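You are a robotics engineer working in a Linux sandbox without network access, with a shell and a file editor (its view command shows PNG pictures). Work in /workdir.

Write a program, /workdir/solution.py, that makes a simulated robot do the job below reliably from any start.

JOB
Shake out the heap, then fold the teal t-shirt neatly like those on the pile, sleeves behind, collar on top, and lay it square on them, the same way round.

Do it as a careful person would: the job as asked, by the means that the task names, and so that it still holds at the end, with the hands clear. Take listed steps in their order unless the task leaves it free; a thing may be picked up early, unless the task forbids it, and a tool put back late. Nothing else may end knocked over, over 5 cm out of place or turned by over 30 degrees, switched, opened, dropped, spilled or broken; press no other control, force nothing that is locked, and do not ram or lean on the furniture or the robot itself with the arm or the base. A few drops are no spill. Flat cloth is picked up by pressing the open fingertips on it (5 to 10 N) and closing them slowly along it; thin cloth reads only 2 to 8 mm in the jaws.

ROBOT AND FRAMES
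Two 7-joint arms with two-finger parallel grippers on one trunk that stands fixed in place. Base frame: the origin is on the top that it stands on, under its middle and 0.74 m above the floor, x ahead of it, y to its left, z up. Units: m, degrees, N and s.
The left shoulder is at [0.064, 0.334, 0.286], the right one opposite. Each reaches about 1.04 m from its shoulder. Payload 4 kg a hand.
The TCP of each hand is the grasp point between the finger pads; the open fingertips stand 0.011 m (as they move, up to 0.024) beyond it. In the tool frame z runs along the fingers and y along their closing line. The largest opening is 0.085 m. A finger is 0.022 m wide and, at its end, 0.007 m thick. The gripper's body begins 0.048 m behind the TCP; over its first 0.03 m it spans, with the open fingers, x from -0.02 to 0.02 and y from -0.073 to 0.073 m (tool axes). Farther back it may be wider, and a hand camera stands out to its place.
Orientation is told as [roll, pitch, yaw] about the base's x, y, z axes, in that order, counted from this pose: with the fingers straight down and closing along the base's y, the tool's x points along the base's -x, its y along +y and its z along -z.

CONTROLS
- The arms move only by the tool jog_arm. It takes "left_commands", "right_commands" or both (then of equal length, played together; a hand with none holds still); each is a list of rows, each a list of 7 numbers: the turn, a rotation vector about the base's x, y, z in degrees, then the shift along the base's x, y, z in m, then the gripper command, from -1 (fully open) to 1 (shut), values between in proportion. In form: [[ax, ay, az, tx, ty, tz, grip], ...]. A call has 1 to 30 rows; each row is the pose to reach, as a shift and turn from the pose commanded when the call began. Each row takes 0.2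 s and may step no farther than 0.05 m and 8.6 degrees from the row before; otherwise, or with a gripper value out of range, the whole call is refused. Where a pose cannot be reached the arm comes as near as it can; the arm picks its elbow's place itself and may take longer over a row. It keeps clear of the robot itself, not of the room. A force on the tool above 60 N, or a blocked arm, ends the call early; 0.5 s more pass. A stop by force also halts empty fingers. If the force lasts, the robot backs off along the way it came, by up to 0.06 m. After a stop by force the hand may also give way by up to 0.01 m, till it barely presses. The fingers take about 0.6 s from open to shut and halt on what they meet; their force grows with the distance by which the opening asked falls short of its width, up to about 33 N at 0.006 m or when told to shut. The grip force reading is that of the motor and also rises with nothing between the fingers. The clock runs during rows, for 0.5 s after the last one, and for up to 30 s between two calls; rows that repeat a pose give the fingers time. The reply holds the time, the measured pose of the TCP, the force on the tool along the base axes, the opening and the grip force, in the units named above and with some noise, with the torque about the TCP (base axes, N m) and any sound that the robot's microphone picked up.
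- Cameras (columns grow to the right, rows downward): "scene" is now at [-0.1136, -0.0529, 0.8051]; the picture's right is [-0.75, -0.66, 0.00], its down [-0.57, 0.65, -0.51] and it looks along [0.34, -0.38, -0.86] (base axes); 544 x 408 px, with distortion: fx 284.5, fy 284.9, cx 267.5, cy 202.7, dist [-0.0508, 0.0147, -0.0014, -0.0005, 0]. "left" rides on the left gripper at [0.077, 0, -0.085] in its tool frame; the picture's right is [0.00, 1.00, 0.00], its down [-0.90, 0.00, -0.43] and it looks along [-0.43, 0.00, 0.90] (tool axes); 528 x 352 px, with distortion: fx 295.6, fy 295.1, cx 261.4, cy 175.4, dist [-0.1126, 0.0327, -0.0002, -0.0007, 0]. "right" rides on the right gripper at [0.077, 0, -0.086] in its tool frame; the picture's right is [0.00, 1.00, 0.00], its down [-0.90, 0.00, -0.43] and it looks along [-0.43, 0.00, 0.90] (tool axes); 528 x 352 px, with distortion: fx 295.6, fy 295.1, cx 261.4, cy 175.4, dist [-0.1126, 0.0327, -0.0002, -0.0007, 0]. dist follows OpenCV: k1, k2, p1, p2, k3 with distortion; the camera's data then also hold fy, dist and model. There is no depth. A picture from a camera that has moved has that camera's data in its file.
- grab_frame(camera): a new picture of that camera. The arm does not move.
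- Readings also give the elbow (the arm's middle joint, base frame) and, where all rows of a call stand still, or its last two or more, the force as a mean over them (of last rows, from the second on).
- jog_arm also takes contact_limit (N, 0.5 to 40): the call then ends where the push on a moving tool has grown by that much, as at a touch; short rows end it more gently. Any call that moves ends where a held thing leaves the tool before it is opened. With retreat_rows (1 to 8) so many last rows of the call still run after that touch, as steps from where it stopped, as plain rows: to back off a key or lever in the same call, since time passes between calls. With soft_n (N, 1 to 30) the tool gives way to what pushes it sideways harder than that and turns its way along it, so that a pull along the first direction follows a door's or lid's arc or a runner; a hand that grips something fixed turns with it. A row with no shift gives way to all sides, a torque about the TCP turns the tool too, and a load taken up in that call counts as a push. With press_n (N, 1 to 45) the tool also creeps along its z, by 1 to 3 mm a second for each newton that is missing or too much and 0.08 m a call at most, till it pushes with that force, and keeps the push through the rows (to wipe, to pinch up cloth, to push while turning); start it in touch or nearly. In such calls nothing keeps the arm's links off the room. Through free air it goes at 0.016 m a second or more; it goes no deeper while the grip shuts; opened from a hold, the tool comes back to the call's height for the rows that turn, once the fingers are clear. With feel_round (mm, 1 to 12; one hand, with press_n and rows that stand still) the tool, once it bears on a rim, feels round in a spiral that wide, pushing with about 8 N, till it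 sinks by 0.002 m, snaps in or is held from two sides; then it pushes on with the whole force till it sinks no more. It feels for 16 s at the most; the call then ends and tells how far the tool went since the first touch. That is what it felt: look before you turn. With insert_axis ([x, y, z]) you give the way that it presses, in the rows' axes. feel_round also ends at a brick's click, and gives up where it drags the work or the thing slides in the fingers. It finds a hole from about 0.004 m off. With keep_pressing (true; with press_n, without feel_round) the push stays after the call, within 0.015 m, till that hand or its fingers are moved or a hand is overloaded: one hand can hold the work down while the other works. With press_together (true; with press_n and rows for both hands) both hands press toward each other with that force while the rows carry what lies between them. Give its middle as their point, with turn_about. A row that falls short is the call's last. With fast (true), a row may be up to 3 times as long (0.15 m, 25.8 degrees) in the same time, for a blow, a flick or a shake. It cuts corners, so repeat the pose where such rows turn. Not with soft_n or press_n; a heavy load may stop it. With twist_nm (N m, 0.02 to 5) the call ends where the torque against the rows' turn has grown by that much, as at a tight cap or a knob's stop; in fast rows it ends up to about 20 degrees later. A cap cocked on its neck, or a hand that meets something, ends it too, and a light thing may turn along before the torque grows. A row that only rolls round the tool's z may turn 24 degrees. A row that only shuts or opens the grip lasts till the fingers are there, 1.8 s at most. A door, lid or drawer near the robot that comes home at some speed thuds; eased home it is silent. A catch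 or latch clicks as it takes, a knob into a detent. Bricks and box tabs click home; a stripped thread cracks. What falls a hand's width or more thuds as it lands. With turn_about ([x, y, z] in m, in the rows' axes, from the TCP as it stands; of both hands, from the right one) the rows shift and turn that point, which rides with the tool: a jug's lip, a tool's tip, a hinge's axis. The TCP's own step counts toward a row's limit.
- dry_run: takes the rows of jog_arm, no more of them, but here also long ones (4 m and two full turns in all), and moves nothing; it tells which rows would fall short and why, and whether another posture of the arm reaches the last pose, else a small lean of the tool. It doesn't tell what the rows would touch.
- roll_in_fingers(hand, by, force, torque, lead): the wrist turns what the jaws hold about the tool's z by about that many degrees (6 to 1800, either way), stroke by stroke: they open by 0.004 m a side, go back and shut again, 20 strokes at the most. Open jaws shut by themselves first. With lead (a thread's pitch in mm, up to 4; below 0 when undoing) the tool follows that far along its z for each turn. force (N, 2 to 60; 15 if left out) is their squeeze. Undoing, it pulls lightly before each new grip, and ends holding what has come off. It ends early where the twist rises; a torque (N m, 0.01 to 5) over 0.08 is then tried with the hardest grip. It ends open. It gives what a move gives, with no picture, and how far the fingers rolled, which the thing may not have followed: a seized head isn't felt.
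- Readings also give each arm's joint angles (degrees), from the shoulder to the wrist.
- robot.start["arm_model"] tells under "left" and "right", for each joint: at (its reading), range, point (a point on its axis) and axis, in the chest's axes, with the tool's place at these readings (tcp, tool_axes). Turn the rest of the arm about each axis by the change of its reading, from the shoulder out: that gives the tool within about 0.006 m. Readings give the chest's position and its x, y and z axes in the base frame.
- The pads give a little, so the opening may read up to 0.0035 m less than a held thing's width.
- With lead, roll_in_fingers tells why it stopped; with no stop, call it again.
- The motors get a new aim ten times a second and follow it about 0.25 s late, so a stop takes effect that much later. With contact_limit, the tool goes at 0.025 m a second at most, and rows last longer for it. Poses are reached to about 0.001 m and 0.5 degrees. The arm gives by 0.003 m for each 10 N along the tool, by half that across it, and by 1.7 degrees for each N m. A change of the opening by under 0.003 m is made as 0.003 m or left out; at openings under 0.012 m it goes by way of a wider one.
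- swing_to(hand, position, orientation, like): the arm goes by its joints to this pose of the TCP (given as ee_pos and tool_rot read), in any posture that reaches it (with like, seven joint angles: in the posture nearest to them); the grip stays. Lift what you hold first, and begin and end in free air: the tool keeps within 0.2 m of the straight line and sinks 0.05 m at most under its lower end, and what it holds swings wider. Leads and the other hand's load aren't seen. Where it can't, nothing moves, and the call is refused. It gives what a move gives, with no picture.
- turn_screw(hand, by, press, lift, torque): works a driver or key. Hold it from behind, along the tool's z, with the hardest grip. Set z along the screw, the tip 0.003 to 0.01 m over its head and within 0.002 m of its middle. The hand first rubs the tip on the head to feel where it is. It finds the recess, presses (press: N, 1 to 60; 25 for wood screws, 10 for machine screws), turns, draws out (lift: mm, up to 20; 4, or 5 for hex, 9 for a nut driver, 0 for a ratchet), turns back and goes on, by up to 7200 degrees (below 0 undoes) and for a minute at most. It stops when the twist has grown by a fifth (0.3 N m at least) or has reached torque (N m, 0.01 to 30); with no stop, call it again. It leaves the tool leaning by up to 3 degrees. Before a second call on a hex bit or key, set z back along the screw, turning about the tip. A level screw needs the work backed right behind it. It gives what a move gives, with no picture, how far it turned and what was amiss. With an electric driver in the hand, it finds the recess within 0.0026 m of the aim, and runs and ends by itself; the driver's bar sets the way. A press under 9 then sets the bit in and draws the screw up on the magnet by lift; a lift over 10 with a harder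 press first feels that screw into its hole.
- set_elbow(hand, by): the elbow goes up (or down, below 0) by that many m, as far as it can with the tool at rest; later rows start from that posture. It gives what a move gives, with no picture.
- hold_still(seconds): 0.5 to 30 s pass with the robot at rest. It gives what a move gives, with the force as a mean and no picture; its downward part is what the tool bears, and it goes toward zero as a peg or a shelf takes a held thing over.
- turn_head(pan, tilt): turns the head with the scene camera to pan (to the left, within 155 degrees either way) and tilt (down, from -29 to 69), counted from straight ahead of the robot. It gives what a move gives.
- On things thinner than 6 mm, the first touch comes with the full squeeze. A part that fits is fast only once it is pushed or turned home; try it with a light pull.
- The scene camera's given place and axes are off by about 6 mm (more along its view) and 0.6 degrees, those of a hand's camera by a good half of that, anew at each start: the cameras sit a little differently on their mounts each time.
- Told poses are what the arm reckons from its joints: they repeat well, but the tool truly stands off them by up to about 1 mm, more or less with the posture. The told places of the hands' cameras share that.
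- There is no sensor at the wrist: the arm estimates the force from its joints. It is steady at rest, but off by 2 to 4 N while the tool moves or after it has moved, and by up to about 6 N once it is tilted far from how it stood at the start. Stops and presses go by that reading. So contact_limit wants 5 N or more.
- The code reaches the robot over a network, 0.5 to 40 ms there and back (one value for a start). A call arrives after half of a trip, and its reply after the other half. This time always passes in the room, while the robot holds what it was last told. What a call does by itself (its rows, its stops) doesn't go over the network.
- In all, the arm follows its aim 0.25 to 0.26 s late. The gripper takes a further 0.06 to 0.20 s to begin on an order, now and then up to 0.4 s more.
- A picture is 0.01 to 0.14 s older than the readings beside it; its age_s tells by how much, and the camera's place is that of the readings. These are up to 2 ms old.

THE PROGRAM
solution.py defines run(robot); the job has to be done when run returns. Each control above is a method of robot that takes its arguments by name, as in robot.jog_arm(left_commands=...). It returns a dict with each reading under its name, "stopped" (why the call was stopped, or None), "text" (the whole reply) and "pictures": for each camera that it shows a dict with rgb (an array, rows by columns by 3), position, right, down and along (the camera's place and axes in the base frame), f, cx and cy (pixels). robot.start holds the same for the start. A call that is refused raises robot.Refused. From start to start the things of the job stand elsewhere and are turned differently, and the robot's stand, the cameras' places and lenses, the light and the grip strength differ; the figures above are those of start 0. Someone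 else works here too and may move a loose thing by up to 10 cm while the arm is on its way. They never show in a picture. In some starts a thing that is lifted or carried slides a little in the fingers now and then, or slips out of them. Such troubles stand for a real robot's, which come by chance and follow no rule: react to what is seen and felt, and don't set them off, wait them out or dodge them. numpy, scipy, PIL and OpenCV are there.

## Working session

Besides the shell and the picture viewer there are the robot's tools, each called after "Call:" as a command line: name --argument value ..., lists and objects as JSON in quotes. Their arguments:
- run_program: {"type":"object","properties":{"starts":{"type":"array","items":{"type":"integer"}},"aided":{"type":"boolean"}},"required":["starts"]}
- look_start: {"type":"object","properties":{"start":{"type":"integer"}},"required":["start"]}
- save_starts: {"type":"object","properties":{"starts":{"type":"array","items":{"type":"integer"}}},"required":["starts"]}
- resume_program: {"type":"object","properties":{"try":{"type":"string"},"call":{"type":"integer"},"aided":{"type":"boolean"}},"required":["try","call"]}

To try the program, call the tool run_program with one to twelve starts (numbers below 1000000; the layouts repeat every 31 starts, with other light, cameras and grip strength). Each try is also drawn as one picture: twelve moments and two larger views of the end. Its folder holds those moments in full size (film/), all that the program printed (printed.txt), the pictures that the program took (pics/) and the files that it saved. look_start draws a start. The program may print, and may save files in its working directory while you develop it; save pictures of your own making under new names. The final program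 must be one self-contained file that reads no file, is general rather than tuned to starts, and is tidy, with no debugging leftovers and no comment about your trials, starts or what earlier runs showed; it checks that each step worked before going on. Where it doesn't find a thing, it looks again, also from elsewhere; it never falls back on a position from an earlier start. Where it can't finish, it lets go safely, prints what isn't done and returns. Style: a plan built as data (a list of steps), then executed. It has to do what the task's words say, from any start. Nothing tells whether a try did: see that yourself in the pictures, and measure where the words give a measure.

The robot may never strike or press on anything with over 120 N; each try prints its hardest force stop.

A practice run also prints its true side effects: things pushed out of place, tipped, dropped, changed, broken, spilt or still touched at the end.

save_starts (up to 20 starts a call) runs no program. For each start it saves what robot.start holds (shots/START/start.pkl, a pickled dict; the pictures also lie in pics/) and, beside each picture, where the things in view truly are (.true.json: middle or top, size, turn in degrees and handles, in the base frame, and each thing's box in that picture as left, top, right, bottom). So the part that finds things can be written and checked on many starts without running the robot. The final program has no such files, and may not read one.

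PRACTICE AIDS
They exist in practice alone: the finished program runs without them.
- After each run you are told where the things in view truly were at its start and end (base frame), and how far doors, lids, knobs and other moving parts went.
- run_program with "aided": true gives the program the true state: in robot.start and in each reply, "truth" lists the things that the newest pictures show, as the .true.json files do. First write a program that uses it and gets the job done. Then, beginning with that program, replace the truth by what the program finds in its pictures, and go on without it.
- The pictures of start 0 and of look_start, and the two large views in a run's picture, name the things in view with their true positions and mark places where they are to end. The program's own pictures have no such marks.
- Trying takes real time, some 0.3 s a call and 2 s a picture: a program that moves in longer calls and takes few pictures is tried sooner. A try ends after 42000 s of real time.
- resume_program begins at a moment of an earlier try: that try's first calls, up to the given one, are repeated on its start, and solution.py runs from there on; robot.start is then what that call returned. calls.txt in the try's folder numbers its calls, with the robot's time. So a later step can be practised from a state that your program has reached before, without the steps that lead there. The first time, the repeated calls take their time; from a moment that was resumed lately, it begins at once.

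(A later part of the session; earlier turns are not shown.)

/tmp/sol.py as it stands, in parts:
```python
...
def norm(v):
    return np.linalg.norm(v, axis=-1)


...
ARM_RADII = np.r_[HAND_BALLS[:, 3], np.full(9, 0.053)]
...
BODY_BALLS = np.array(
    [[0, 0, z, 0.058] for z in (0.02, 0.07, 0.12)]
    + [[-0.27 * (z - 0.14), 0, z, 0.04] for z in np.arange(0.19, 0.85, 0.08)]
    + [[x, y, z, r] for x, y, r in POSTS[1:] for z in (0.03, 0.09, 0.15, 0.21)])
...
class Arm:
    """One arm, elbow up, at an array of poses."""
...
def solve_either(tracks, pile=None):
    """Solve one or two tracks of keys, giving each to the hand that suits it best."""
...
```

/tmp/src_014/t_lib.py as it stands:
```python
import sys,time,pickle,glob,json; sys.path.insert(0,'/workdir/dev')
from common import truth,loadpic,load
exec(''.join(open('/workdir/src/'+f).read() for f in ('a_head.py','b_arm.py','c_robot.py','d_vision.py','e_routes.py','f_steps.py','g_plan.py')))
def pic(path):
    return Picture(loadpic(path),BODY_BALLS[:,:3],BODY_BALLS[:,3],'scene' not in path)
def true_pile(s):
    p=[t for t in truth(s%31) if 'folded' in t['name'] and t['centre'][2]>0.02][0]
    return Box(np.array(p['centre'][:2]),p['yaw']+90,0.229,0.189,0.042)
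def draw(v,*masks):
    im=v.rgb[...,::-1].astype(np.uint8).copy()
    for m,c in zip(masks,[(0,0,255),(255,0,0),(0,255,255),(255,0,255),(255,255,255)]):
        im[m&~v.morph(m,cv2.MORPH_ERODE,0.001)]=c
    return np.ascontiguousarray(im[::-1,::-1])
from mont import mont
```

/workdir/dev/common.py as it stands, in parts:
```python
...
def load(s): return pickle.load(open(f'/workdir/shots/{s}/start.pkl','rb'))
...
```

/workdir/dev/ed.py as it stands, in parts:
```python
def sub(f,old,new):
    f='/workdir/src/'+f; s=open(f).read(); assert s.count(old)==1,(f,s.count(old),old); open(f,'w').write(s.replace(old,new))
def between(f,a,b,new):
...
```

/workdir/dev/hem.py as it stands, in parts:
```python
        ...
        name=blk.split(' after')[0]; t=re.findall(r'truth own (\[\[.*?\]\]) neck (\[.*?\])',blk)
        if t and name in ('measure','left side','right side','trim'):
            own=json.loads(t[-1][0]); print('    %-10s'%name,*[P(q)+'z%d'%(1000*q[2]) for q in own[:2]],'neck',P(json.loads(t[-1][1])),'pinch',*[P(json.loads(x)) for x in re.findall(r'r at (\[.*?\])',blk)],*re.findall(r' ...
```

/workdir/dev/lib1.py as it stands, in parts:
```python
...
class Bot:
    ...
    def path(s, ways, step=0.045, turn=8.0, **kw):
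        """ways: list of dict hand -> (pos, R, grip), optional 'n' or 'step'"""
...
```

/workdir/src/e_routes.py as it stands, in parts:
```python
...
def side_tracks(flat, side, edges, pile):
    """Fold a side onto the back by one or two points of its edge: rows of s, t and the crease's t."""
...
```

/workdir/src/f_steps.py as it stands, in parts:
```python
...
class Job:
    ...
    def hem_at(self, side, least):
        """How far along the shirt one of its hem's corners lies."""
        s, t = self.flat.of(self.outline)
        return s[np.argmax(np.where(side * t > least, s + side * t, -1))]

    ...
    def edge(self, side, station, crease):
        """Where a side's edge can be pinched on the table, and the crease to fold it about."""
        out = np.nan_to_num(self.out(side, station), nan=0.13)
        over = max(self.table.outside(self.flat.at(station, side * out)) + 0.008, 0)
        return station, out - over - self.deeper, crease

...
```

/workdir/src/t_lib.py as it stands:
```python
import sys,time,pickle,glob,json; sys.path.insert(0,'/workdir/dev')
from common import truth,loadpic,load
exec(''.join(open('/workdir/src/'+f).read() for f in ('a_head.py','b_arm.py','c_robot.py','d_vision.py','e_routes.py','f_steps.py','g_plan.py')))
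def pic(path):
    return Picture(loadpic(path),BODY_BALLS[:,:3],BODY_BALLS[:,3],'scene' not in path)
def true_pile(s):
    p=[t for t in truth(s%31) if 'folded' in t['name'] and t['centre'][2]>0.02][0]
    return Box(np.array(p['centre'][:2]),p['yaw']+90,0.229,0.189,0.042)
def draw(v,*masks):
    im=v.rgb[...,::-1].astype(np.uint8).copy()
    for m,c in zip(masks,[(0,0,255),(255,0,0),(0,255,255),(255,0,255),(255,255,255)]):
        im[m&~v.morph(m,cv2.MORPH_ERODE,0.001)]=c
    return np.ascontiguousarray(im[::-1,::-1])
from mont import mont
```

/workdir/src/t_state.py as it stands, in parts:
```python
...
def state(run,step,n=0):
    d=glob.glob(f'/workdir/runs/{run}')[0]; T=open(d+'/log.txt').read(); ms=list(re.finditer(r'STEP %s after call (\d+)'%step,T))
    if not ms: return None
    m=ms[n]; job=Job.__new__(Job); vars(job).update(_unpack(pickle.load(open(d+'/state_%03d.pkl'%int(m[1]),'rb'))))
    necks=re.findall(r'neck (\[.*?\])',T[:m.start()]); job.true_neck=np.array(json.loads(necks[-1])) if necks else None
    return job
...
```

```bash
cd /workdir; grep -h "NOTE\|REFUSED\|STOP" runs/02[0-5]*/log.txt | grep -v "contact limit\|touch" | cut -c15-200 | sed 's/[0-9.-]\+/N/g' | sort | uniq -c | sort -rn | head -12; grep -l "out of reach" runs/02[0-5]*/log.txt; cd src; cat > /tmp/c.py <<'E'
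import sys; sys.path.insert(0,'/workdir/src')
from t_state import *
job=state('025_start291','left side')
hem=job.hem_at(1,0.1); edges=[job.edge(1,0.11,0.077),job.edge(1,hem-0.018,0.085)]
r=solve_either(side_tracks(job.flat,1,edges,job.pile),job.pile)
for i in (0,1,2):
    p=r.poses['right'][i].copy(); 
    if i==1: p[:2]-=r.keys['right'][1].slide; p[2]+=0.025
    a=Arm('right',p); b=Arm('left',r.poses['left'][i])
    d=norm(a.balls[:,None]-BODY_BALLS[:,:3])-ARM_RADII[:,None]-BODY_BALLS[:,3]; e=norm(a.balls[:,None]-b.balls)-ARM_RADII[:,None]-ARM_RADII
    print(p.round(3),'body',d.min().round(3),np.unravel_index(d.argmin(),d.shape),'arm',e.min().round(3),np.unravel_index(e.argmin(),e.shape),'elbow',a.elbow.round(2),'wrist',a.wrist.round(2)); print(d.min(1).round(3))
E
python3 /tmp/c.py; ls ../runs/025_start291/pics | head -30 | tr '\n' ' '; grep -o '"head pan, tilt[^]]*]' -r ../runs/025_start291/ 2>/dev/null | head -1; python3 -c "
import sys; sys.path.insert(0,'/workdir/dev')
from common import load
print([(l,load(l)['head pan, tilt']) for l in range(31)])"
```

```text
    200   STOP jog_arm stopped in row N (right hand): the force on the tool changed by as much as was asked; the commanded pose now lies on the
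    174   STOP jog_arm stopped in row N (left hand): the force on the tool changed by as much as was asked; the commanded pose now lies on the 
     13   NOTE right hand out of reach, approached as far as the arm can: row N (row N: the arm would meet the robot's body; short by N m and N degrees)
      2   STOP jog_arm stopped in row N (left hand): the held thing left the tool; the commanded pose is now the measured one
      2   REFUSED swing_to left [N, N, N] the robot refused a move (it found no way there; nothing moved)
      1   REFUSED swing_to right [N, N, N] the robot refused a move (it found no way there; nothing moved)
      1   NOTE left hand out of reach, approached as far as the arm can: row N (row N: joint N, N at its end (N is at the shoulder); short by N m and N degrees)
runs/023_start234/log.txt
runs/025_start291/log.txt
[  0.162   0.221   0.17   23.48  -22.013  -9.562] body -0.025 (np.int64(17), np.int64(19)) arm 0.04 (np.int64(6), np.int64(16)) elbow [ 0.05 -0.09  0.63] wrist [0.04 0.17 0.45]
[ 0.103  0.069  0.104  0.033  0.101  0.059  0.091  0.134  0.115  0.08
  0.061  0.075  0.105  0.118  0.143  0.134  0.052 -0.025]
[  0.154   0.24    0.055  23.48  -16.51   -7.172] body -0.025 (np.int64(17), np.int64(19)) arm 0.023 (np.int64(7), np.int64(17)) elbow [ 0.06 -0.02  0.57] wrist [0.06 0.2  0.35]
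[ 0.085  0.052  0.085  0.016  0.074  0.027  0.025  0.048  0.09   0.101
  0.075  0.071  0.08   0.087  0.109  0.126  0.046 -0.025]
[ 0.17   0.202  0.057 23.48  -9.024 -6.972] body -0.025 (np.int64(17), np.int64(19)) arm 0.053 (np.int64(8), np.int64(16)) elbow [ 0.09 -0.04  0.59] wrist [0.12 0.16 0.36]
[ 0.125  0.092  0.131  0.062  0.12   0.077  0.077  0.097  0.132  0.121
  0.106  0.109  0.123  0.121  0.135  0.129  0.048 -0.025]
000_left.json 000_left.png 000_right.json 000_right.png 000_scene.json 000_scene.png 005_scene.json 005_scene.png 010_left.json 010_left.png 014_left.json 014_left.png 020_right.json 020_right.png 024_right.json 024_right.png 025_scene.json 025_scene.png 028_right.json 028_right.png 032_right.json 032_right.png 044_left.json 044_left.png 049_left.json 049_left.png 051_right.json 051_right.png 064_left.json 064_left.png [(0, [-48.8, 59.3]), (1, [28.0, 64.5]), (2, [24.3, 67.1]), (3, [41.1, 68.8]), (4, [3.6, 65.7]), (5, [0.8, 50.5]), (6, [15.0, 69.2]), (7, [-19.0, 51.9]), (8, [5.4, 48.9]), (9, [19.4, 48.0]), (10, [3.7, 56.8]), (11, [18.0, 68.8]), (12, [-1.8, 50.4]), (13, [5.7, 52.3]), (14, [59.1, 58.2]), (15, [-47.5, 51.7]), (16, [43.8, 68.8]), (17, [4.9, 51.1]), (18, [42.7, 67.0]), (19, [-16.0, 55.4]), (20, [18.7, 46.6]), (21, [41.0, 66.5]), (22, [3.9, 48.6]), (23, [10.9, 56.7]), (24, [8.8, 50.8]), (25, [-10.7, 60.1]), (26, [42.5, 66.1]), (27, [23.1, 53.2]), (28, [-31.1, 48.7]), (29, [-45.4, 50.8]), (30, [-41.0, 40.7])]
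```

View /workdir/runs/025_start291/film.png

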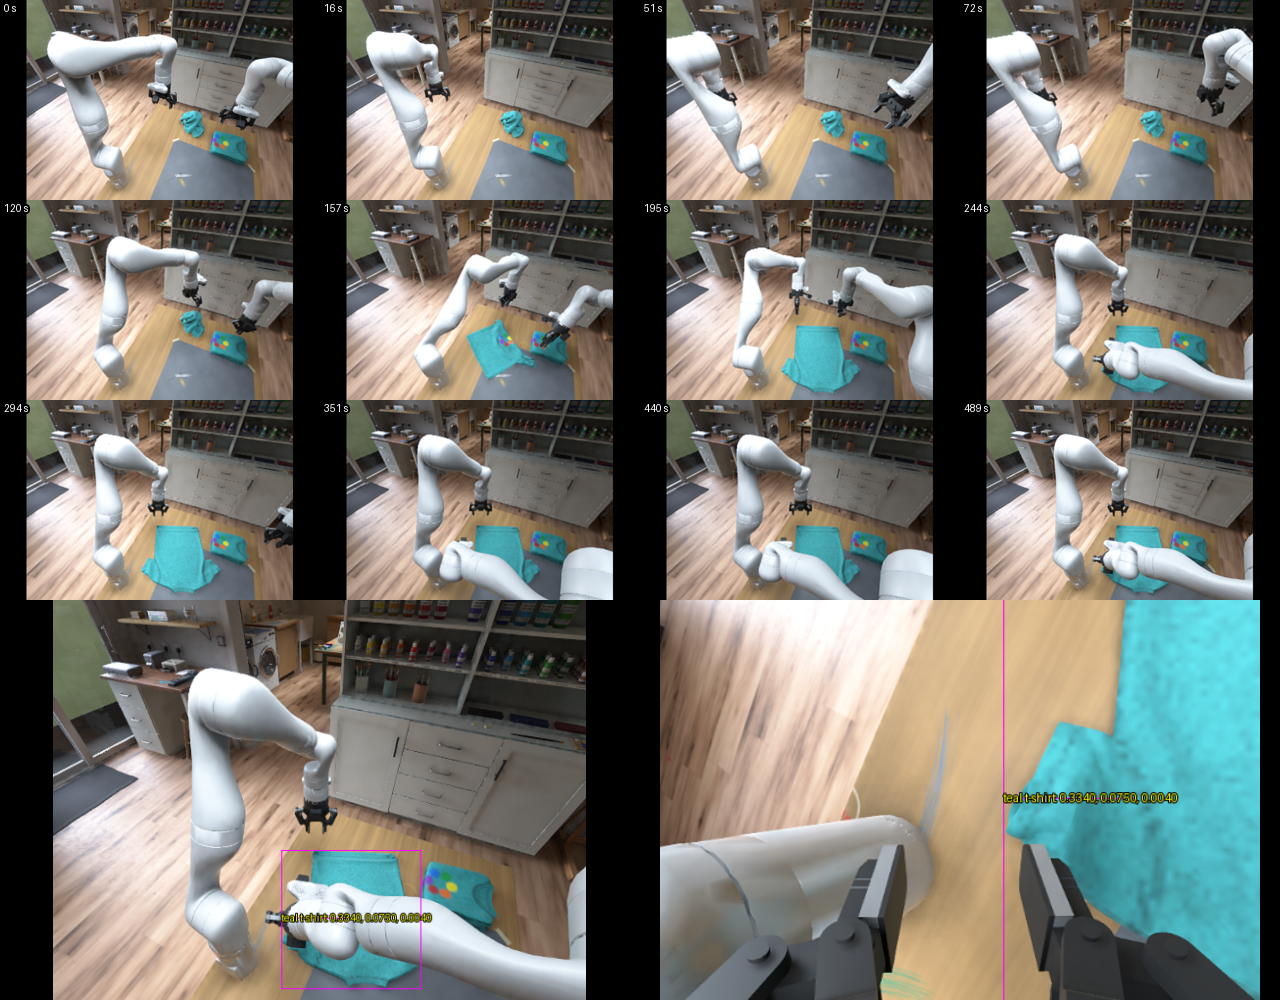

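```bash
cd /workdir; ls; wc -l src/*.py
```

```text
dev
old
pics
runs
shots
solution.py
src
start0
    89 src/a_head.py
   215 src/b_arm.py
   272 src/c_robot.py
   257 src/d_vision.py
   377 src/e_routes.py
   448 src/f_steps.py
    65 src/g_plan.py
    14 src/t_lib.py
   123 src/t_mock.py
    15 src/t_plan.py
    21 src/t_state.py
     0 src/v0.py
    38 src/v1.py
     8 src/v10.py
    26 src/v11.py
     4 src/v12.py
     1 src/v13.py
     9 src/v2.py
    16 src/v3.py
     8 src/v4.py
    13 src/v5.py
    17 src/v6.py
    10 src/v7.py
    12 src/v8.py
    19 src/v9.py
   147 src/z_dev.py
  2224 total
```

```bash
cd /workdir/src; cat a_head.py b_arm.py
```

```text
"""Shake out a t-shirt, fold it like those on the pile and lay it on them.

Lengths are in metres and angles in degrees, in the robot's base frame.
"""
import itertools
from contextlib import suppress
from dataclasses import dataclass, field, replace
from functools import cached_property

import cv2
import numpy as np
from scipy import ndimage
from scipy.spatial.transform import Rotation

HANDS = ('left', 'right')
UP = np.array([0.0, 0.0, 1.0])


class Trouble(Exception):
    """A step didn't work; `then` names the step to go on with."""

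    def __init__(self, why, then=None):
        super().__init__(why)
        self.then = then


class Missed(Trouble):
    """A pinch caught nothing; the cloth still lies much as it did."""


# ---------------------------------------------------------------- geometry

def norm(v):
    return np.linalg.norm(v, axis=-1)


def unit(v):
    return v / np.maximum(norm(v), 1e-9)[..., None]


def heading(angle):
    return np.stack([np.cos(np.radians(angle)), np.sin(np.radians(angle))], -1)


def bearing(v):
    return np.degrees(np.arctan2(v[..., 1], v[..., 0]))


def wrap(angle):
    return (angle + 180) % 360 - 180


def lifted(xy, z):
    """Points of the table plane, given a height."""
    xy = np.asarray(xy, float)
    return np.concatenate([xy, np.broadcast_to(z, xy.shape[:-1])[..., None]], -1)


def ring(middle, radius):
    return middle + radius * heading(np.arange(0, 360, 30))


@dataclass
class Frame:
    """Axes on the table: s runs along the angle, t to the left of it."""
    origin: np.ndarray
    angle: float

    def at(self, s, t=0.0):
        s, t = np.asarray(s)[..., None], np.asarray(t)[..., None]
        return self.origin + s * heading(self.angle) + t * heading(self.angle + 90)

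    def of(self, xy):
        d = xy - self.origin
        return (d * heading(self.angle)).sum(-1), (d * heading(self.angle + 90)).sum(-1)


@dataclass
class Box(Frame):
    """A rectangle about its origin, with the height of its top."""
    length: float
    width: float
    top: float = 0.0

    def outside(self, xy):
        """How far points lie outside the edges; below 0 inside."""
        s, t = self.of(xy)
        return np.maximum(np.abs(s) - self.length / 2, np.abs(t) - self.width / 2)


# ---------------------------------------------------------------- arm model
# A pose is [x, y, z, yaw, lean x, lean y]: the TCP of the upright hand, the side that its
# camera is on (the fingers close across it) and the angle by which it leans on its fingertips.

SHOULDER = {'left': np.array([0.06, 0.33, 0.286]), 'right': np.array([0.06, -0.33, 0.286])}
UPPER_ARM, FOREARM, HAND_LENGTH = 0.421, 0.314, 0.3095
FINGERTIPS = 0.018                          # where they hold cloth, beyond the TCP
HAND_CAMERA = np.array([0.077, 0.0, -0.085])
HAND_CAMERA_AXES = np.array([[0, 1, 0], [-0.9, 0, -0.43], [-0.43, 0, 0.9]]).T
HAND_BALLS = np.array([                     # x, y, z in the tool frame, and radius
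    [0, 0.018, 0, 0.014], [0, -0.018, 0, 0.014], [0, 0.036, -0.058, 0.026],
    [0, -0.036, -0.058, 0.026], [0.083, 0, -0.097, 0.032], [0, 0, -0.11, 0.045],
    [0, 0, -0.175, 0.047], [0, 0, -0.24, 0.047], [0, 0, -0.31, 0.052]])
ALONG_FOREARM, ALONG_UPPER_ARM = np.arange(1, 5)[:, None] / 4, np.arange(1, 6)[:, None] / 5
ARM_RADII = np.r_[HAND_BALLS[:, 3], np.full(9, 0.053)]
WARY_RADII = np.r_[HAND_BALLS[:, 3], np.full(9, 0.068)]     # the elbows may drift
POSTS = np.array([[0, 0, 0.057], [0.06, 0.33, 0.048], [0.06, -0.33, 0.048]])    # x, y, radius
BODY_BALLS = np.array(
    [[0, 0, z, 0.058] for z in (0.02, 0.07, 0.12)]
    + [[-0.27 * (z - 0.14), 0, z, 0.04] for z in np.arange(0.19, 0.85, 0.08)]
    + [[x, y, z, r] for x, y, r in POSTS[1:] for z in (0.03, 0.09, 0.15, 0.21)])

LEANS = {
    'fixed': np.zeros((1, 2)),
    'pinch': np.arange(-30, 31, 6)[:, None] * np.array([1.0, 0.0]),     # both tips stay level
    'free': np.vstack([np.zeros((1, 2))] + [
        size * heading(np.arange(count) * 360 / count)
        for size, count in ((11, 8), (22, 8), (35, 12), (50, 12))])}
TOO_HARD = 20.0


@dataclass
class Key:
    """A waypoint of one hand; `freedom` and `slack` tell how its lean and yaw may vary."""
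    point: np.ndarray
    yaw: float
    gap: float = 0.0
    lean: np.ndarray = field(default_factory=lambda: np.zeros(2))
    freedom: str = 'free'
    slack: float = 0.0
    step: float = 0.045
    slide: np.ndarray = field(default_factory=lambda: np.zeros(2))     # while the fingers shut
    stiff: float = 0.0      # how far beyond the fingertips the held cloth follows their lean


def tool_axes(pose):
    """The tool's axes, as the columns of a matrix."""
    c, s = np.moveaxis(heading(pose[..., 3]), -1, 0)
    o = np.zeros_like(c)
    upright = np.stack([c, s, o, s, -c, o, o, o, o - 1], -1).reshape(c.shape + (3, 3))
    tilt = np.radians(np.stack([-pose[..., 5], pose[..., 4], o], -1)).reshape(-1, 3)
    return Rotation.from_rotvec(tilt).as_matrix().reshape(upright.shape) @ upright


def tcp_shift(axes):
    """How far the TCP moves as the hand leans over."""
    return -FINGERTIPS * (axes[..., 2] + UP)


def tcp_of(pose):
    return pose[..., :3] + tcp_shift(tool_axes(pose))


def ramp(value, easy, limit):
    """A cost that starts at `easy`, is 1 at `limit` and rises steeply beyond it."""
    v = np.maximum((value - easy) / (limit - easy), 0)
    return np.minimum(v, 1) ** 2 + 3 * TOO_HARD * np.maximum(v - 1, 0)


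def gap_between(balls, radii, others, other_radii):
    """The least distance between two sets of balls."""
    square = ((balls ** 2).sum(-1)[..., None] + (others ** 2).sum(-1)[..., None, :]
              - 2 * balls @ np.swapaxes(others, -1, -2))
    return (np.sqrt(np.maximum(square, 0)) - radii[:, None] - other_radii).min((-1, -2))


class Arm:
    """One arm, elbow up, at an array of poses."""

    def __init__(self, hand, pose):
        axes, shoulder = tool_axes(pose), SHOULDER[hand]
        tcp = pose[..., :3] + tcp_shift(axes)
        wrist = tcp - HAND_LENGTH * axes[..., 2]
        self.span = norm(wrist - shoulder)
        self.radius = norm((wrist - shoulder)[..., :2])
        out = unit(wrist - shoulder)
        d = np.clip(self.span, 0.12, UPPER_ARM + FOREARM - 1e-3)[..., None]
        foot = (UPPER_ARM ** 2 - FOREARM ** 2 + d * d) / (2 * d)
        rise = np.sqrt(np.maximum(UPPER_ARM ** 2 - foot ** 2, 0))
        self.elbow = shoulder + foot * out + rise * unit(UP - out * out[..., 2:])
        along = (unit(wrist - self.elbow) * axes[..., 2]).sum(-1)
        self.bend = np.degrees(np.arccos(np.clip(along, -1, 1)))
        side = np.cross(UP, out)
        self.twist = np.degrees(np.arctan2((side * axes[..., 0]).sum(-1),
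                                           -(side * axes[..., 1]).sum(-1)))
        self.shoulder, self.wrist, self.fingers = shoulder, wrist, axes[..., 2]
        self.lean = norm(pose[..., 4:6])
        wrist, elbow = wrist[..., None, :], self.elbow[..., None, :]
        self.balls = np.concatenate([
            tcp[..., None, :] + HAND_BALLS[:, :3] @ np.swapaxes(axes, -1, -2),
            wrist + ALONG_FOREARM * (elbow - wrist),
            elbow + ALONG_UPPER_ARM * (shoulder - elbow)], -2)

    def joints(self):
        """The joint angles, from the shoulder to the wrist, but for a lean to the side."""
        mirror, way = np.sign(self.shoulder[1]), bearing(self.wrist - self.shoulder)
        links = np.array([self.elbow - self.shoulder, self.wrist - self.elbow, self.fingers])
        tilts = np.degrees(np.arctan2(links[:, :2] @ heading(way), links[:, 2]))
        shoulder, elbow, wrist = wrap(np.diff(tilts, prepend=0))
        return [-mirror * way, shoulder, 0, elbow, 0, wrist, -mirror * self.twist]

    def strain(self, pile=None):
        """The cost of nearing a joint's end, the robot's body, the table or the pile."""
        body = gap_between(self.balls[..., :-1, :], ARM_RADII[:-1],
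                           BODY_BALLS[:, :3], BODY_BALLS[:, 3])
        own = norm(self.balls[..., :7, :] - self.shoulder) - ARM_RADII[:7] - 0.07
        low, radii = self.balls[..., 2:6, :], ARM_RADII[2:6]
        ground = low[..., 2] - radii
        if pile is not None:
            ground = np.minimum(ground, np.maximum(ground - pile.top,
                                                   pile.outside(low[..., :2]) - radii))
        return (ramp(self.span, 0.30, 0.262) + ramp(self.span, 0.66, 0.715)
                + ramp(self.bend, 100, 113) + ramp(self.radius, 0.25, 0.15)
                + ramp(np.abs(self.twist) + 0.4 * np.minimum(self.lean, 35), 122, 165)
                + ramp(body, 0.04, 0.012) + ramp(own.min(-1), 0.08, 0.03)
                + ramp(ground.min(-1), 0.025, 0.006))

    def crowding(self, balls):
        """The cost of nearing the other arm."""
        return ramp(gap_between(self.balls, WARY_RADII, balls, WARY_RADII), 0.055, 0.018)


class Choices:
    """The poses that one hand may take at each of its keys."""

    def __init__(self, hand, keys, turn, skew, pile):
        count = len(LEANS['free'])
        self.poses = np.zeros((len(keys), count, 6))
        extras = np.zeros((len(keys), count))
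        for poses, extra, key in zip(self.poses, extras, keys):
            leans = np.resize(LEANS[key.freedom], (count, 2))
            yaw = key.yaw + skew * key.slack
            poses[:, :4] = *key.point, yaw + turn
            poses[:, 4:] = Frame(key.lean, yaw).at(*leans.T)
            poses[:, :2] += key.stiff * np.sin(np.radians(poses[:, 4:] - key.lean))
            extra[:] = ((norm(leans) / (20 if key.freedom == 'pinch' else 50)) ** 2
                        + (skew * key.slack / 50) ** 2)
        self.arm = Arm(hand, self.poses)
        self.cost = self.arm.strain(pile) + extras + ramp(norm(self.poses[..., 4:]), 55, 72)
        before, after = self.poses[:-1, :, None], self.poses[1:, None, :]
        room = 15 + 170 * norm(after[..., :3] - before[..., :3])
        wanted = np.diff([key.lean for key in keys], axis=0)[:, None, None]
        jump = np.abs(self.arm.twist[1:, None, :] - self.arm.twist[:-1, :, None]) > 110
        sway = (norm(after[..., 4:] - before[..., 4:] - wanted) / room) ** 2
        self.change = sway + sway ** 2 / 2 + 5 * TOO_HARD * jump

    def best(self, other=None):
        """The cheapest chain of poses: its cost, the poses and the arm's balls."""
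        cost = self.cost if other is None else self.cost + self.arm.crowding(other[:, None])
        total, back = cost[0], []
        for change, here in zip(self.change, cost[1:]):
            back.append((total[:, None] + change).argmin(0))
            total = (total[:, None] + change).min(0) + here
        chain = [total.argmin()]
        for step in reversed(back):
            chain.insert(0, step[chain[0]])
        index = np.arange(len(chain)), chain
        return total.min(), self.poses[index], self.arm.balls[index]


@dataclass
class Route:
    """Keys of one or both hands, played together, and the poses chosen for them."""
    keys: dict
    poses: dict
    cost: float


def solve(keys, pile=None, turns=(0, 180)):
    """Choose each hand's camera side and leans so that the arms stay at ease and apart."""
    def cheapest_first(picks):
        return sorted(picks, key=lambda pick: sum(chain[0] for _, chain in pick))

    options = []
    for hand in keys:
        skews = (-1, -0.5, 0, 0.5, 1) if any(key.slack for key in keys[hand]) else (0,)
        sides = [[Choices(hand, keys[hand], turn, skew, pile) for skew in skews] for turn in turns]
        options.append([[(choice, choice.best()) for choice in side] for side in sides])
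    best = Route(keys, {}, np.inf)
    for pick in cheapest_first(pick for sides in itertools.product(*options)
                               for pick in cheapest_first(itertools.product(*sides))[:7]):
        choices, alone = zip(*pick)
        least = sum(chain[0] for chain in alone)
        for first in range(len(pick)):      # the hand that gives way first
            if least + 3 * first >= best.cost:
                break
            chains = list(alone)
            if len(pick) == 2:
                for i in (first, 1 - first, first, 1 - first):
                    chains[i] = choices[i].best(chains[1 - i][2])
            cost = sum(chain[0] for chain in chains)
            if cost < best.cost:
                best = Route(keys, {hand: chain[1] for hand, chain in zip(keys, chains)}, cost)
    return best


def solve_either(tracks, pile=None):
    """Solve one or two tracks of keys, giving each to the hand that suits it best."""
    route = min((solve(dict(zip(hands, tracks)), pile)
                 for hands in itertools.permutations(HANDS, len(tracks))), key=lambda r: r.cost)
    if route.cost > 0.8 * TOO_HARD:         # then the fingers may close somewhat askew
        route = solve({hand: [replace(key, slack=30) for key in track]
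                       for hand, track in route.keys.items()}, pile)
    return route
```

```bash
cd /workdir/src; cat c_robot.py
```

```text
# ---------------------------------------------------------------- moving the robot

FULL_GAP = 0.085
HOVER = 0.17                # the least height at which an arm swings
PRESS, TOUCH, FIRM_GRIP, EMPTY_GAP = 7.0, 8.0, 12.0, 0.0008
SHUT_TIPS = 0.021           # how far the shut fingers, pressed, reach beyond the TCP


def grip_command(gap):
    return float(np.clip(1 - 2 * gap / FULL_GAP, -1, 1))


def other_hand(hand):
    return HANDS[1 - HANDS.index(hand)]


def stride(a, b, step, turn):
    """How many rows it takes from one pose to the next."""
    return max(norm(b[:3] - a[:3]) / step, norm(b[3:6] - a[3:6]) / turn)


def shaded(eye, points, balls, radii):
    """Which points some balls hide from an eye."""
    rays, offsets = unit(points - eye[..., None, :]), balls - eye[..., None, :]
    along = rays @ np.swapaxes(offsets, -1, -2)
    miss = (offsets ** 2).sum(-1)[..., None, :] - along ** 2
    return ((along > 0.15) & (miss < radii ** 2)).any(-1)


def view_poses(hand, points, heights=(0.38, 0.44, 0.5, 0.56)):
    """Poses from which a hand's camera looks down on some points, and their costs."""
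    middle = (points.min(0) + points.max(0)) / 2
    home = unit(SHOULDER[hand][:2] - middle)
    yaw, height, shift = (v.ravel() for v in np.meshgrid(
        np.arange(0, 360, 20), heights, (-0.07, 0, 0.07, 0.15, 0.25)))
    eye = lifted(middle + shift[:, None] * home, height)
    lean = np.degrees(np.arctan2(shift, height))[:, None] * home - 18 * heading(yaw)
    poses = np.c_[eye, yaw, lean]
    axes = tool_axes(poses)
    poses[:, :3] -= axes @ HAND_CAMERA + tcp_shift(axes)
    local = (lifted(points, 0.0) - eye[:, None]) @ axes @ HAND_CAMERA_AXES
    x, y = np.moveaxis(local[..., :2] / np.maximum(local[..., 2:], 1e-3), -1, 0)
    arm = Arm(hand, poses)
    hidden = ((np.abs(x) > 0.86) | (np.abs(y) > 0.56) | behind_fingers(x, y)
              | shaded(eye, lifted(points, 0.0), arm.balls, ARM_RADII))
    return poses, arm.strain() + 25 * hidden.mean(-1) + 7 * height + (shift / 0.09) ** 2


class Rig:
    """The robot, moved by poses and routes."""

    def __init__(self, robot):
        self.robot, self.state = robot, dict(robot.start)
        self.gap = {hand: self.state[hand + '_width'] for hand in HANDS}
        self.camera_error = {}      # by how much each is off to its right and down, in effect

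    def call(self, name, **arguments):
        try:
            reply = getattr(self.robot, name)(**arguments)
        except self.robot.Refused as refusal:
            raise Trouble(f'the robot refused a move ({refusal})') from refusal
        self.state.update(reply)
        return reply

    def axes(self, hand):
        turn = Rotation.from_euler('xyz', self.state[hand + '_tool_rot'], degrees=True)
        return turn.as_matrix() * [-1, 1, -1]

    def pose(self, hand):
        axes = self.axes(hand)
        lean = np.degrees(np.arccos(np.clip(-axes[2, 2], -1, 1))) * unit(-axes[:2, 2])
        pose = np.r_[self.state[hand + '_ee_pos'] - tcp_shift(axes), 0, lean]
        x, y, _ = axes[:, 0] @ tool_axes(pose)
        pose[3] = -np.degrees(np.arctan2(y, x))
        return pose

    def holds(self, hand):
        return self.gap[hand] == 0 and self.state[hand + '_width'] > EMPTY_GAP

    def play(self, rows, **options):
        """Play rows of pose and gap for one or both hands; tells why it stopped, if it did."""
        count = len(next(iter(rows.values())))
        for part in np.array_split(np.arange(count), -(-count // 29)):
            commands = {}
            for hand, track in rows.items():
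                turn = Rotation.from_matrix(tool_axes(track[part]) @ self.axes(hand).T)
                moves = np.c_[turn.as_rotvec(degrees=True), tcp_of(track[part]) - self.state[hand + '_ee_pos'],
                              [grip_command(gap) for gap in track[part, 6]]]
                halfway = np.r_[moves[0, :6] / 2, moves[0, 6]]
                commands[hand + '_commands'] = [halfway.tolist()] + moves.tolist()
                self.gap[hand] = track[part[-1], 6]
            stopped = self.call('jog_arm', **commands, **options)['stopped']
            if stopped:
                return stopped
        return None

    def arrive(self, rows, **options):
        stopped = self.play(rows, **options)
        if stopped:
            raise Trouble(f'a move was stopped ({stopped})')
        for hand, track in rows.items():
            if norm(track[-1, :3] - self.pose(hand)[:3]) > 0.02:
                raise Trouble(f'the {hand} hand fell short')

    def rows(self, route, first=0, last=None):
        """Rows from where the hands are through some keys of a route."""
        rows = {hand: [] for hand in route.keys}
        now = {hand: self.pose(hand) for hand in route.keys}
        for hand, pose in now.items():
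            yaw = route.poses[hand][first, 3]
            pose[3] = yaw + wrap(pose[3] - yaw)
        for i in range(len(next(iter(route.keys.values()))))[first:last]:
            count = 1 + int(max(stride(now[hand], route.poses[hand][i], keys[i].step,
                                       155 * keys[i].step) for hand, keys in route.keys.items()))
            for hand, keys in route.keys.items():
                way = np.linspace(now[hand], route.poses[hand][i], count + 1)[1:]
                rows[hand] += [np.r_[pose, keys[i].gap] for pose in way]
                now[hand] = way[-1]
        return {hand: np.array(track) for hand, track in rows.items()}

    def follow(self, route, first=0, last=None, **options):
        self.arrive(self.rows(route, first, last), **options)

    def rests(self, hand):
        """Poses at which an idle hand may wait, the present one first."""
        centre = SHOULDER[hand][:2]
        return np.array([self.pose(hand)] + [[*(centre + 0.38 * heading(way)), 0.27, way, 0, 0]
                                             for way in np.sign(centre[1]) * np.array([0, 30, 60, 90])])

    def rest_beside(self, hand, balls, extra=0.0):
        """The nearest rest that keeps a hand clear of the other arm's balls, and its cost."""
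        rests = self.rests(hand)
        room = gap_between(Arm(hand, rests[:, None]).balls, ARM_RADII, balls, ARM_RADII).min(-1)
        cost = ramp(room, 0.14, 0.06) + ramp(rests[:, 2], 0.12, 0.09) + extra + 0.1 * np.arange(len(rests))
        return rests[cost.argmin()], cost.min()

    def elbow_drift(self, hand):
        return norm(Arm(hand, self.pose(hand)).elbow - self.state[hand + '_elbow'])

    def raise_elbows(self):
        """Undo the sideways drift that the elbows pick up as the wrists turn."""
        for hand in HANDS:
            if self.elbow_drift(hand) > 0.14:
                self.call('set_elbow', hand=hand, by=0.2)

    def swing(self, hand, pose):
        """Take an empty hand to a pose by its joints, elbow up; tells whether the way was free."""
        if np.allclose(pose[:3], self.pose(hand)[:3], atol=0.003) and self.elbow_drift(hand) < 0.1:
            if np.allclose(tool_axes(pose), self.axes(hand), atol=0.02):
                return True
        turn = Rotation.from_matrix(tool_axes(pose) * [-1, 1, -1])
        try:
            self.call('swing_to', hand=hand, position=tcp_of(pose).tolist(),
                      orientation=turn.as_euler('xyz', degrees=True).tolist(),
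                      like=np.array(Arm(hand, pose).joints()).tolist())
        except Trouble:
            return False
        return norm(pose[:3] - self.pose(hand)[:3]) < 0.02

    def travel(self, goals):
        """Take the empty hands to their goals in turn, by way of their rests if they would meet."""
        def crowded(hand):
            idle = other_hand(hand)
            return Arm(hand, goals[hand]).crowding(Arm(idle, self.pose(idle)).balls)
        for aside in ((), HANDS[:1], HANDS[1:], HANDS):
            for hand in aside:
                self.swing(hand, self.rests(hand)[2])
            first, second = sorted(HANDS, key=crowded)
            if self.swing(first, goals[first]):
                if self.swing(second, goals[second]):
                    return True
            elif self.swing(second, goals[second]) and self.swing(first, goals[first]):
                return True
        return False

    def approach(self, route):
        """Go to a route's first keys; a hand with no part in it waits out of the way."""
        if route.cost > 4 * TOO_HARD:
            raise Trouble('the cloth lies where the hands cannot get at it')
        goals = {hand: poses[0] for hand, poses in route.poses.items()}
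        for hand in set(HANDS) - set(goals):
            busy = other_hand(hand)
            goals[hand] = self.rest_beside(hand, Arm(busy, route.poses[busy]).balls)[0]
        if not self.travel(goals):
            raise Trouble("the arms are in each other's way")

    def work_fingers(self, hands, gaps, rise=0.0, **options):
        rows = [[0, 0, 0, 0, 0, rise, grip_command(gap)] for gap in gaps]
        self.call('jog_arm', **{hand + '_commands': rows for hand in hands}, **options)
        self.gap.update({hand: gaps[-1] for hand in hands})

    def pinch(self, route, firm=True):
        """Come down from a route's first keys, press the fingertips on the cloth and close."""
        rows, commands = self.rows(route, 1, 2), {}
        for hand, track in rows.items():
            track[:, :2] -= np.linspace(0, 1, len(track) + 2)[2:, None] ** 0.5 * route.keys[hand][1].slide
        self.arrive(rows)
        for hand, keys in route.keys.items():
            shut = [[0, 0, 0, *keys[1].slide.tolist(), 0, 1]] * (2 if keys[1].slide.any() else 1)
            commands[hand + '_commands'] = [[0] * 6 + [grip_command(keys[1].gap)]] * 3 + shut
            self.gap[hand] = 0.0
        self.call('jog_arm', **commands, press_n=PRESS)
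        weak = [hand for hand in route.keys if firm and self.state[hand + '_gripper_force'] < FIRM_GRIP]
        if weak:
            self.work_fingers(weak, [0.0, 0.011, 0.0], rise=0.004)
        for hand in route.keys:
            if not self.holds(hand):
                raise Missed(f'the {hand} hand caught no cloth')

    def feel_height(self, xy):
        """The height of what lies at a place, by a light touch of the shut fingers."""
        heights = (HOVER + 0.02, HOVER - 0.04, SHUT_TIPS + 0.005, HOVER + 0.02)
        route = min((solve_either([[Key(lifted(xy, z), yaw, freedom='pinch') for z in heights]])
                     for yaw in (0, 45, 90, 135)), key=lambda option: option.cost)
        hand, = route.keys
        self.approach(route)
        self.work_fingers([hand], [0.0])
        self.follow(route, 1, 2)
        height = np.inf
        for _ in range(4):              # a stop counts once it comes twice at the same height
            before, touched = height, self.play(self.rows(route, 2, 3), contact_limit=TOUCH)
            height = self.pose(hand)[2] - SHUT_TIPS
            if not touched or before - height < 0.006:
                break
        self.follow(route, 3)
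        return min(before, height + 0.002) if touched else 0.0

    def picture(self, camera):
        """A picture at rest; a hand's fingers are first opened to its sides."""
        if camera in HANDS:
            self.work_fingers([camera], [FULL_GAP])
        data = self.call('grab_frame', camera=camera)['pictures'][camera]
        balls = np.vstack([Arm(hand, self.pose(hand)).balls for hand in HANDS] + [BODY_BALLS[:, :3]])
        return Picture(data, balls, np.r_[ARM_RADII, ARM_RADII, BODY_BALLS[:, 3]], camera in HANDS,
                       self.camera_error.get(camera, (0.0, 0.0)))

    def calibrate(self, hand, xy):
        """Find a hand camera's error from two looks at a place, with the hand turned round."""
        poses, cost = view_poses(hand, ring(xy, 0.12), heights=(0.5,))
        eyes = tcp_of(poses) + tool_axes(poses) @ HAND_CAMERA
        pairs = (cost[:, None] + cost + 8 * heading(poses[:, None, 3] - poses[:, 3])[..., 0]
                 + 1e4 * norm(eyes[:, None] - eyes))
        idle, views = other_hand(hand), []
        for i in np.unravel_index(pairs.argmin(), pairs.shape):
            if not self.travel({hand: poses[i], idle: self.rests(idle)[3]}):
                return
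            views.append(TopView(self.picture(hand), Frame(xy, 0.0), half=0.24, cell=0.001))
        shift, likeness = views[1].shift_from(views[0])
        if likeness > 0.4:
            turned = (views[1].picture.axes - views[0].picture.axes)[:, :2]
            self.camera_error[hand] = np.linalg.lstsq(turned, lifted(shift, 0.0), rcond=None)[0]

    def stand_over(self, points, shun=None):
        """Bring the hand camera with the best view of some points above them; tells whose."""
        options = []
        for hand in HANDS:
            poses, cost = view_poses(hand, points)
            now = self.pose(hand)
            cost = cost + norm(poses[:, :3] - now[:3]) + 6 * (hand == shun)
            cost += np.abs(Arm(hand, poses).twist - Arm(hand, now).twist) / 300
            idle, unlike = other_hand(hand), np.abs(wrap(poses[:, 3] - poses[cost.argmin(), 3])) > 50
            for i in (cost.argmin(), np.where(unlike, cost, np.inf).argmin()):
                eye = tcp_of(poses[i]) + tool_axes(poses[i]) @ HAND_CAMERA
                hidden = shaded(eye, lifted(points, 0.0), Arm(idle, self.rests(idle)).balls, ARM_RADII + 0.03)
                rest, more = self.rest_beside(idle, Arm(hand, poses[i, None]).balls, 30 * hidden.mean(-1))
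                options.append((cost[i] + more, hand, {hand: poses[i], idle: rest}))
        for _, hand, goals in sorted(options, key=lambda option: option[0]):
            if self.travel(goals):
                return hand
        raise Trouble("neither hand gets over the cloth to look at it")
```

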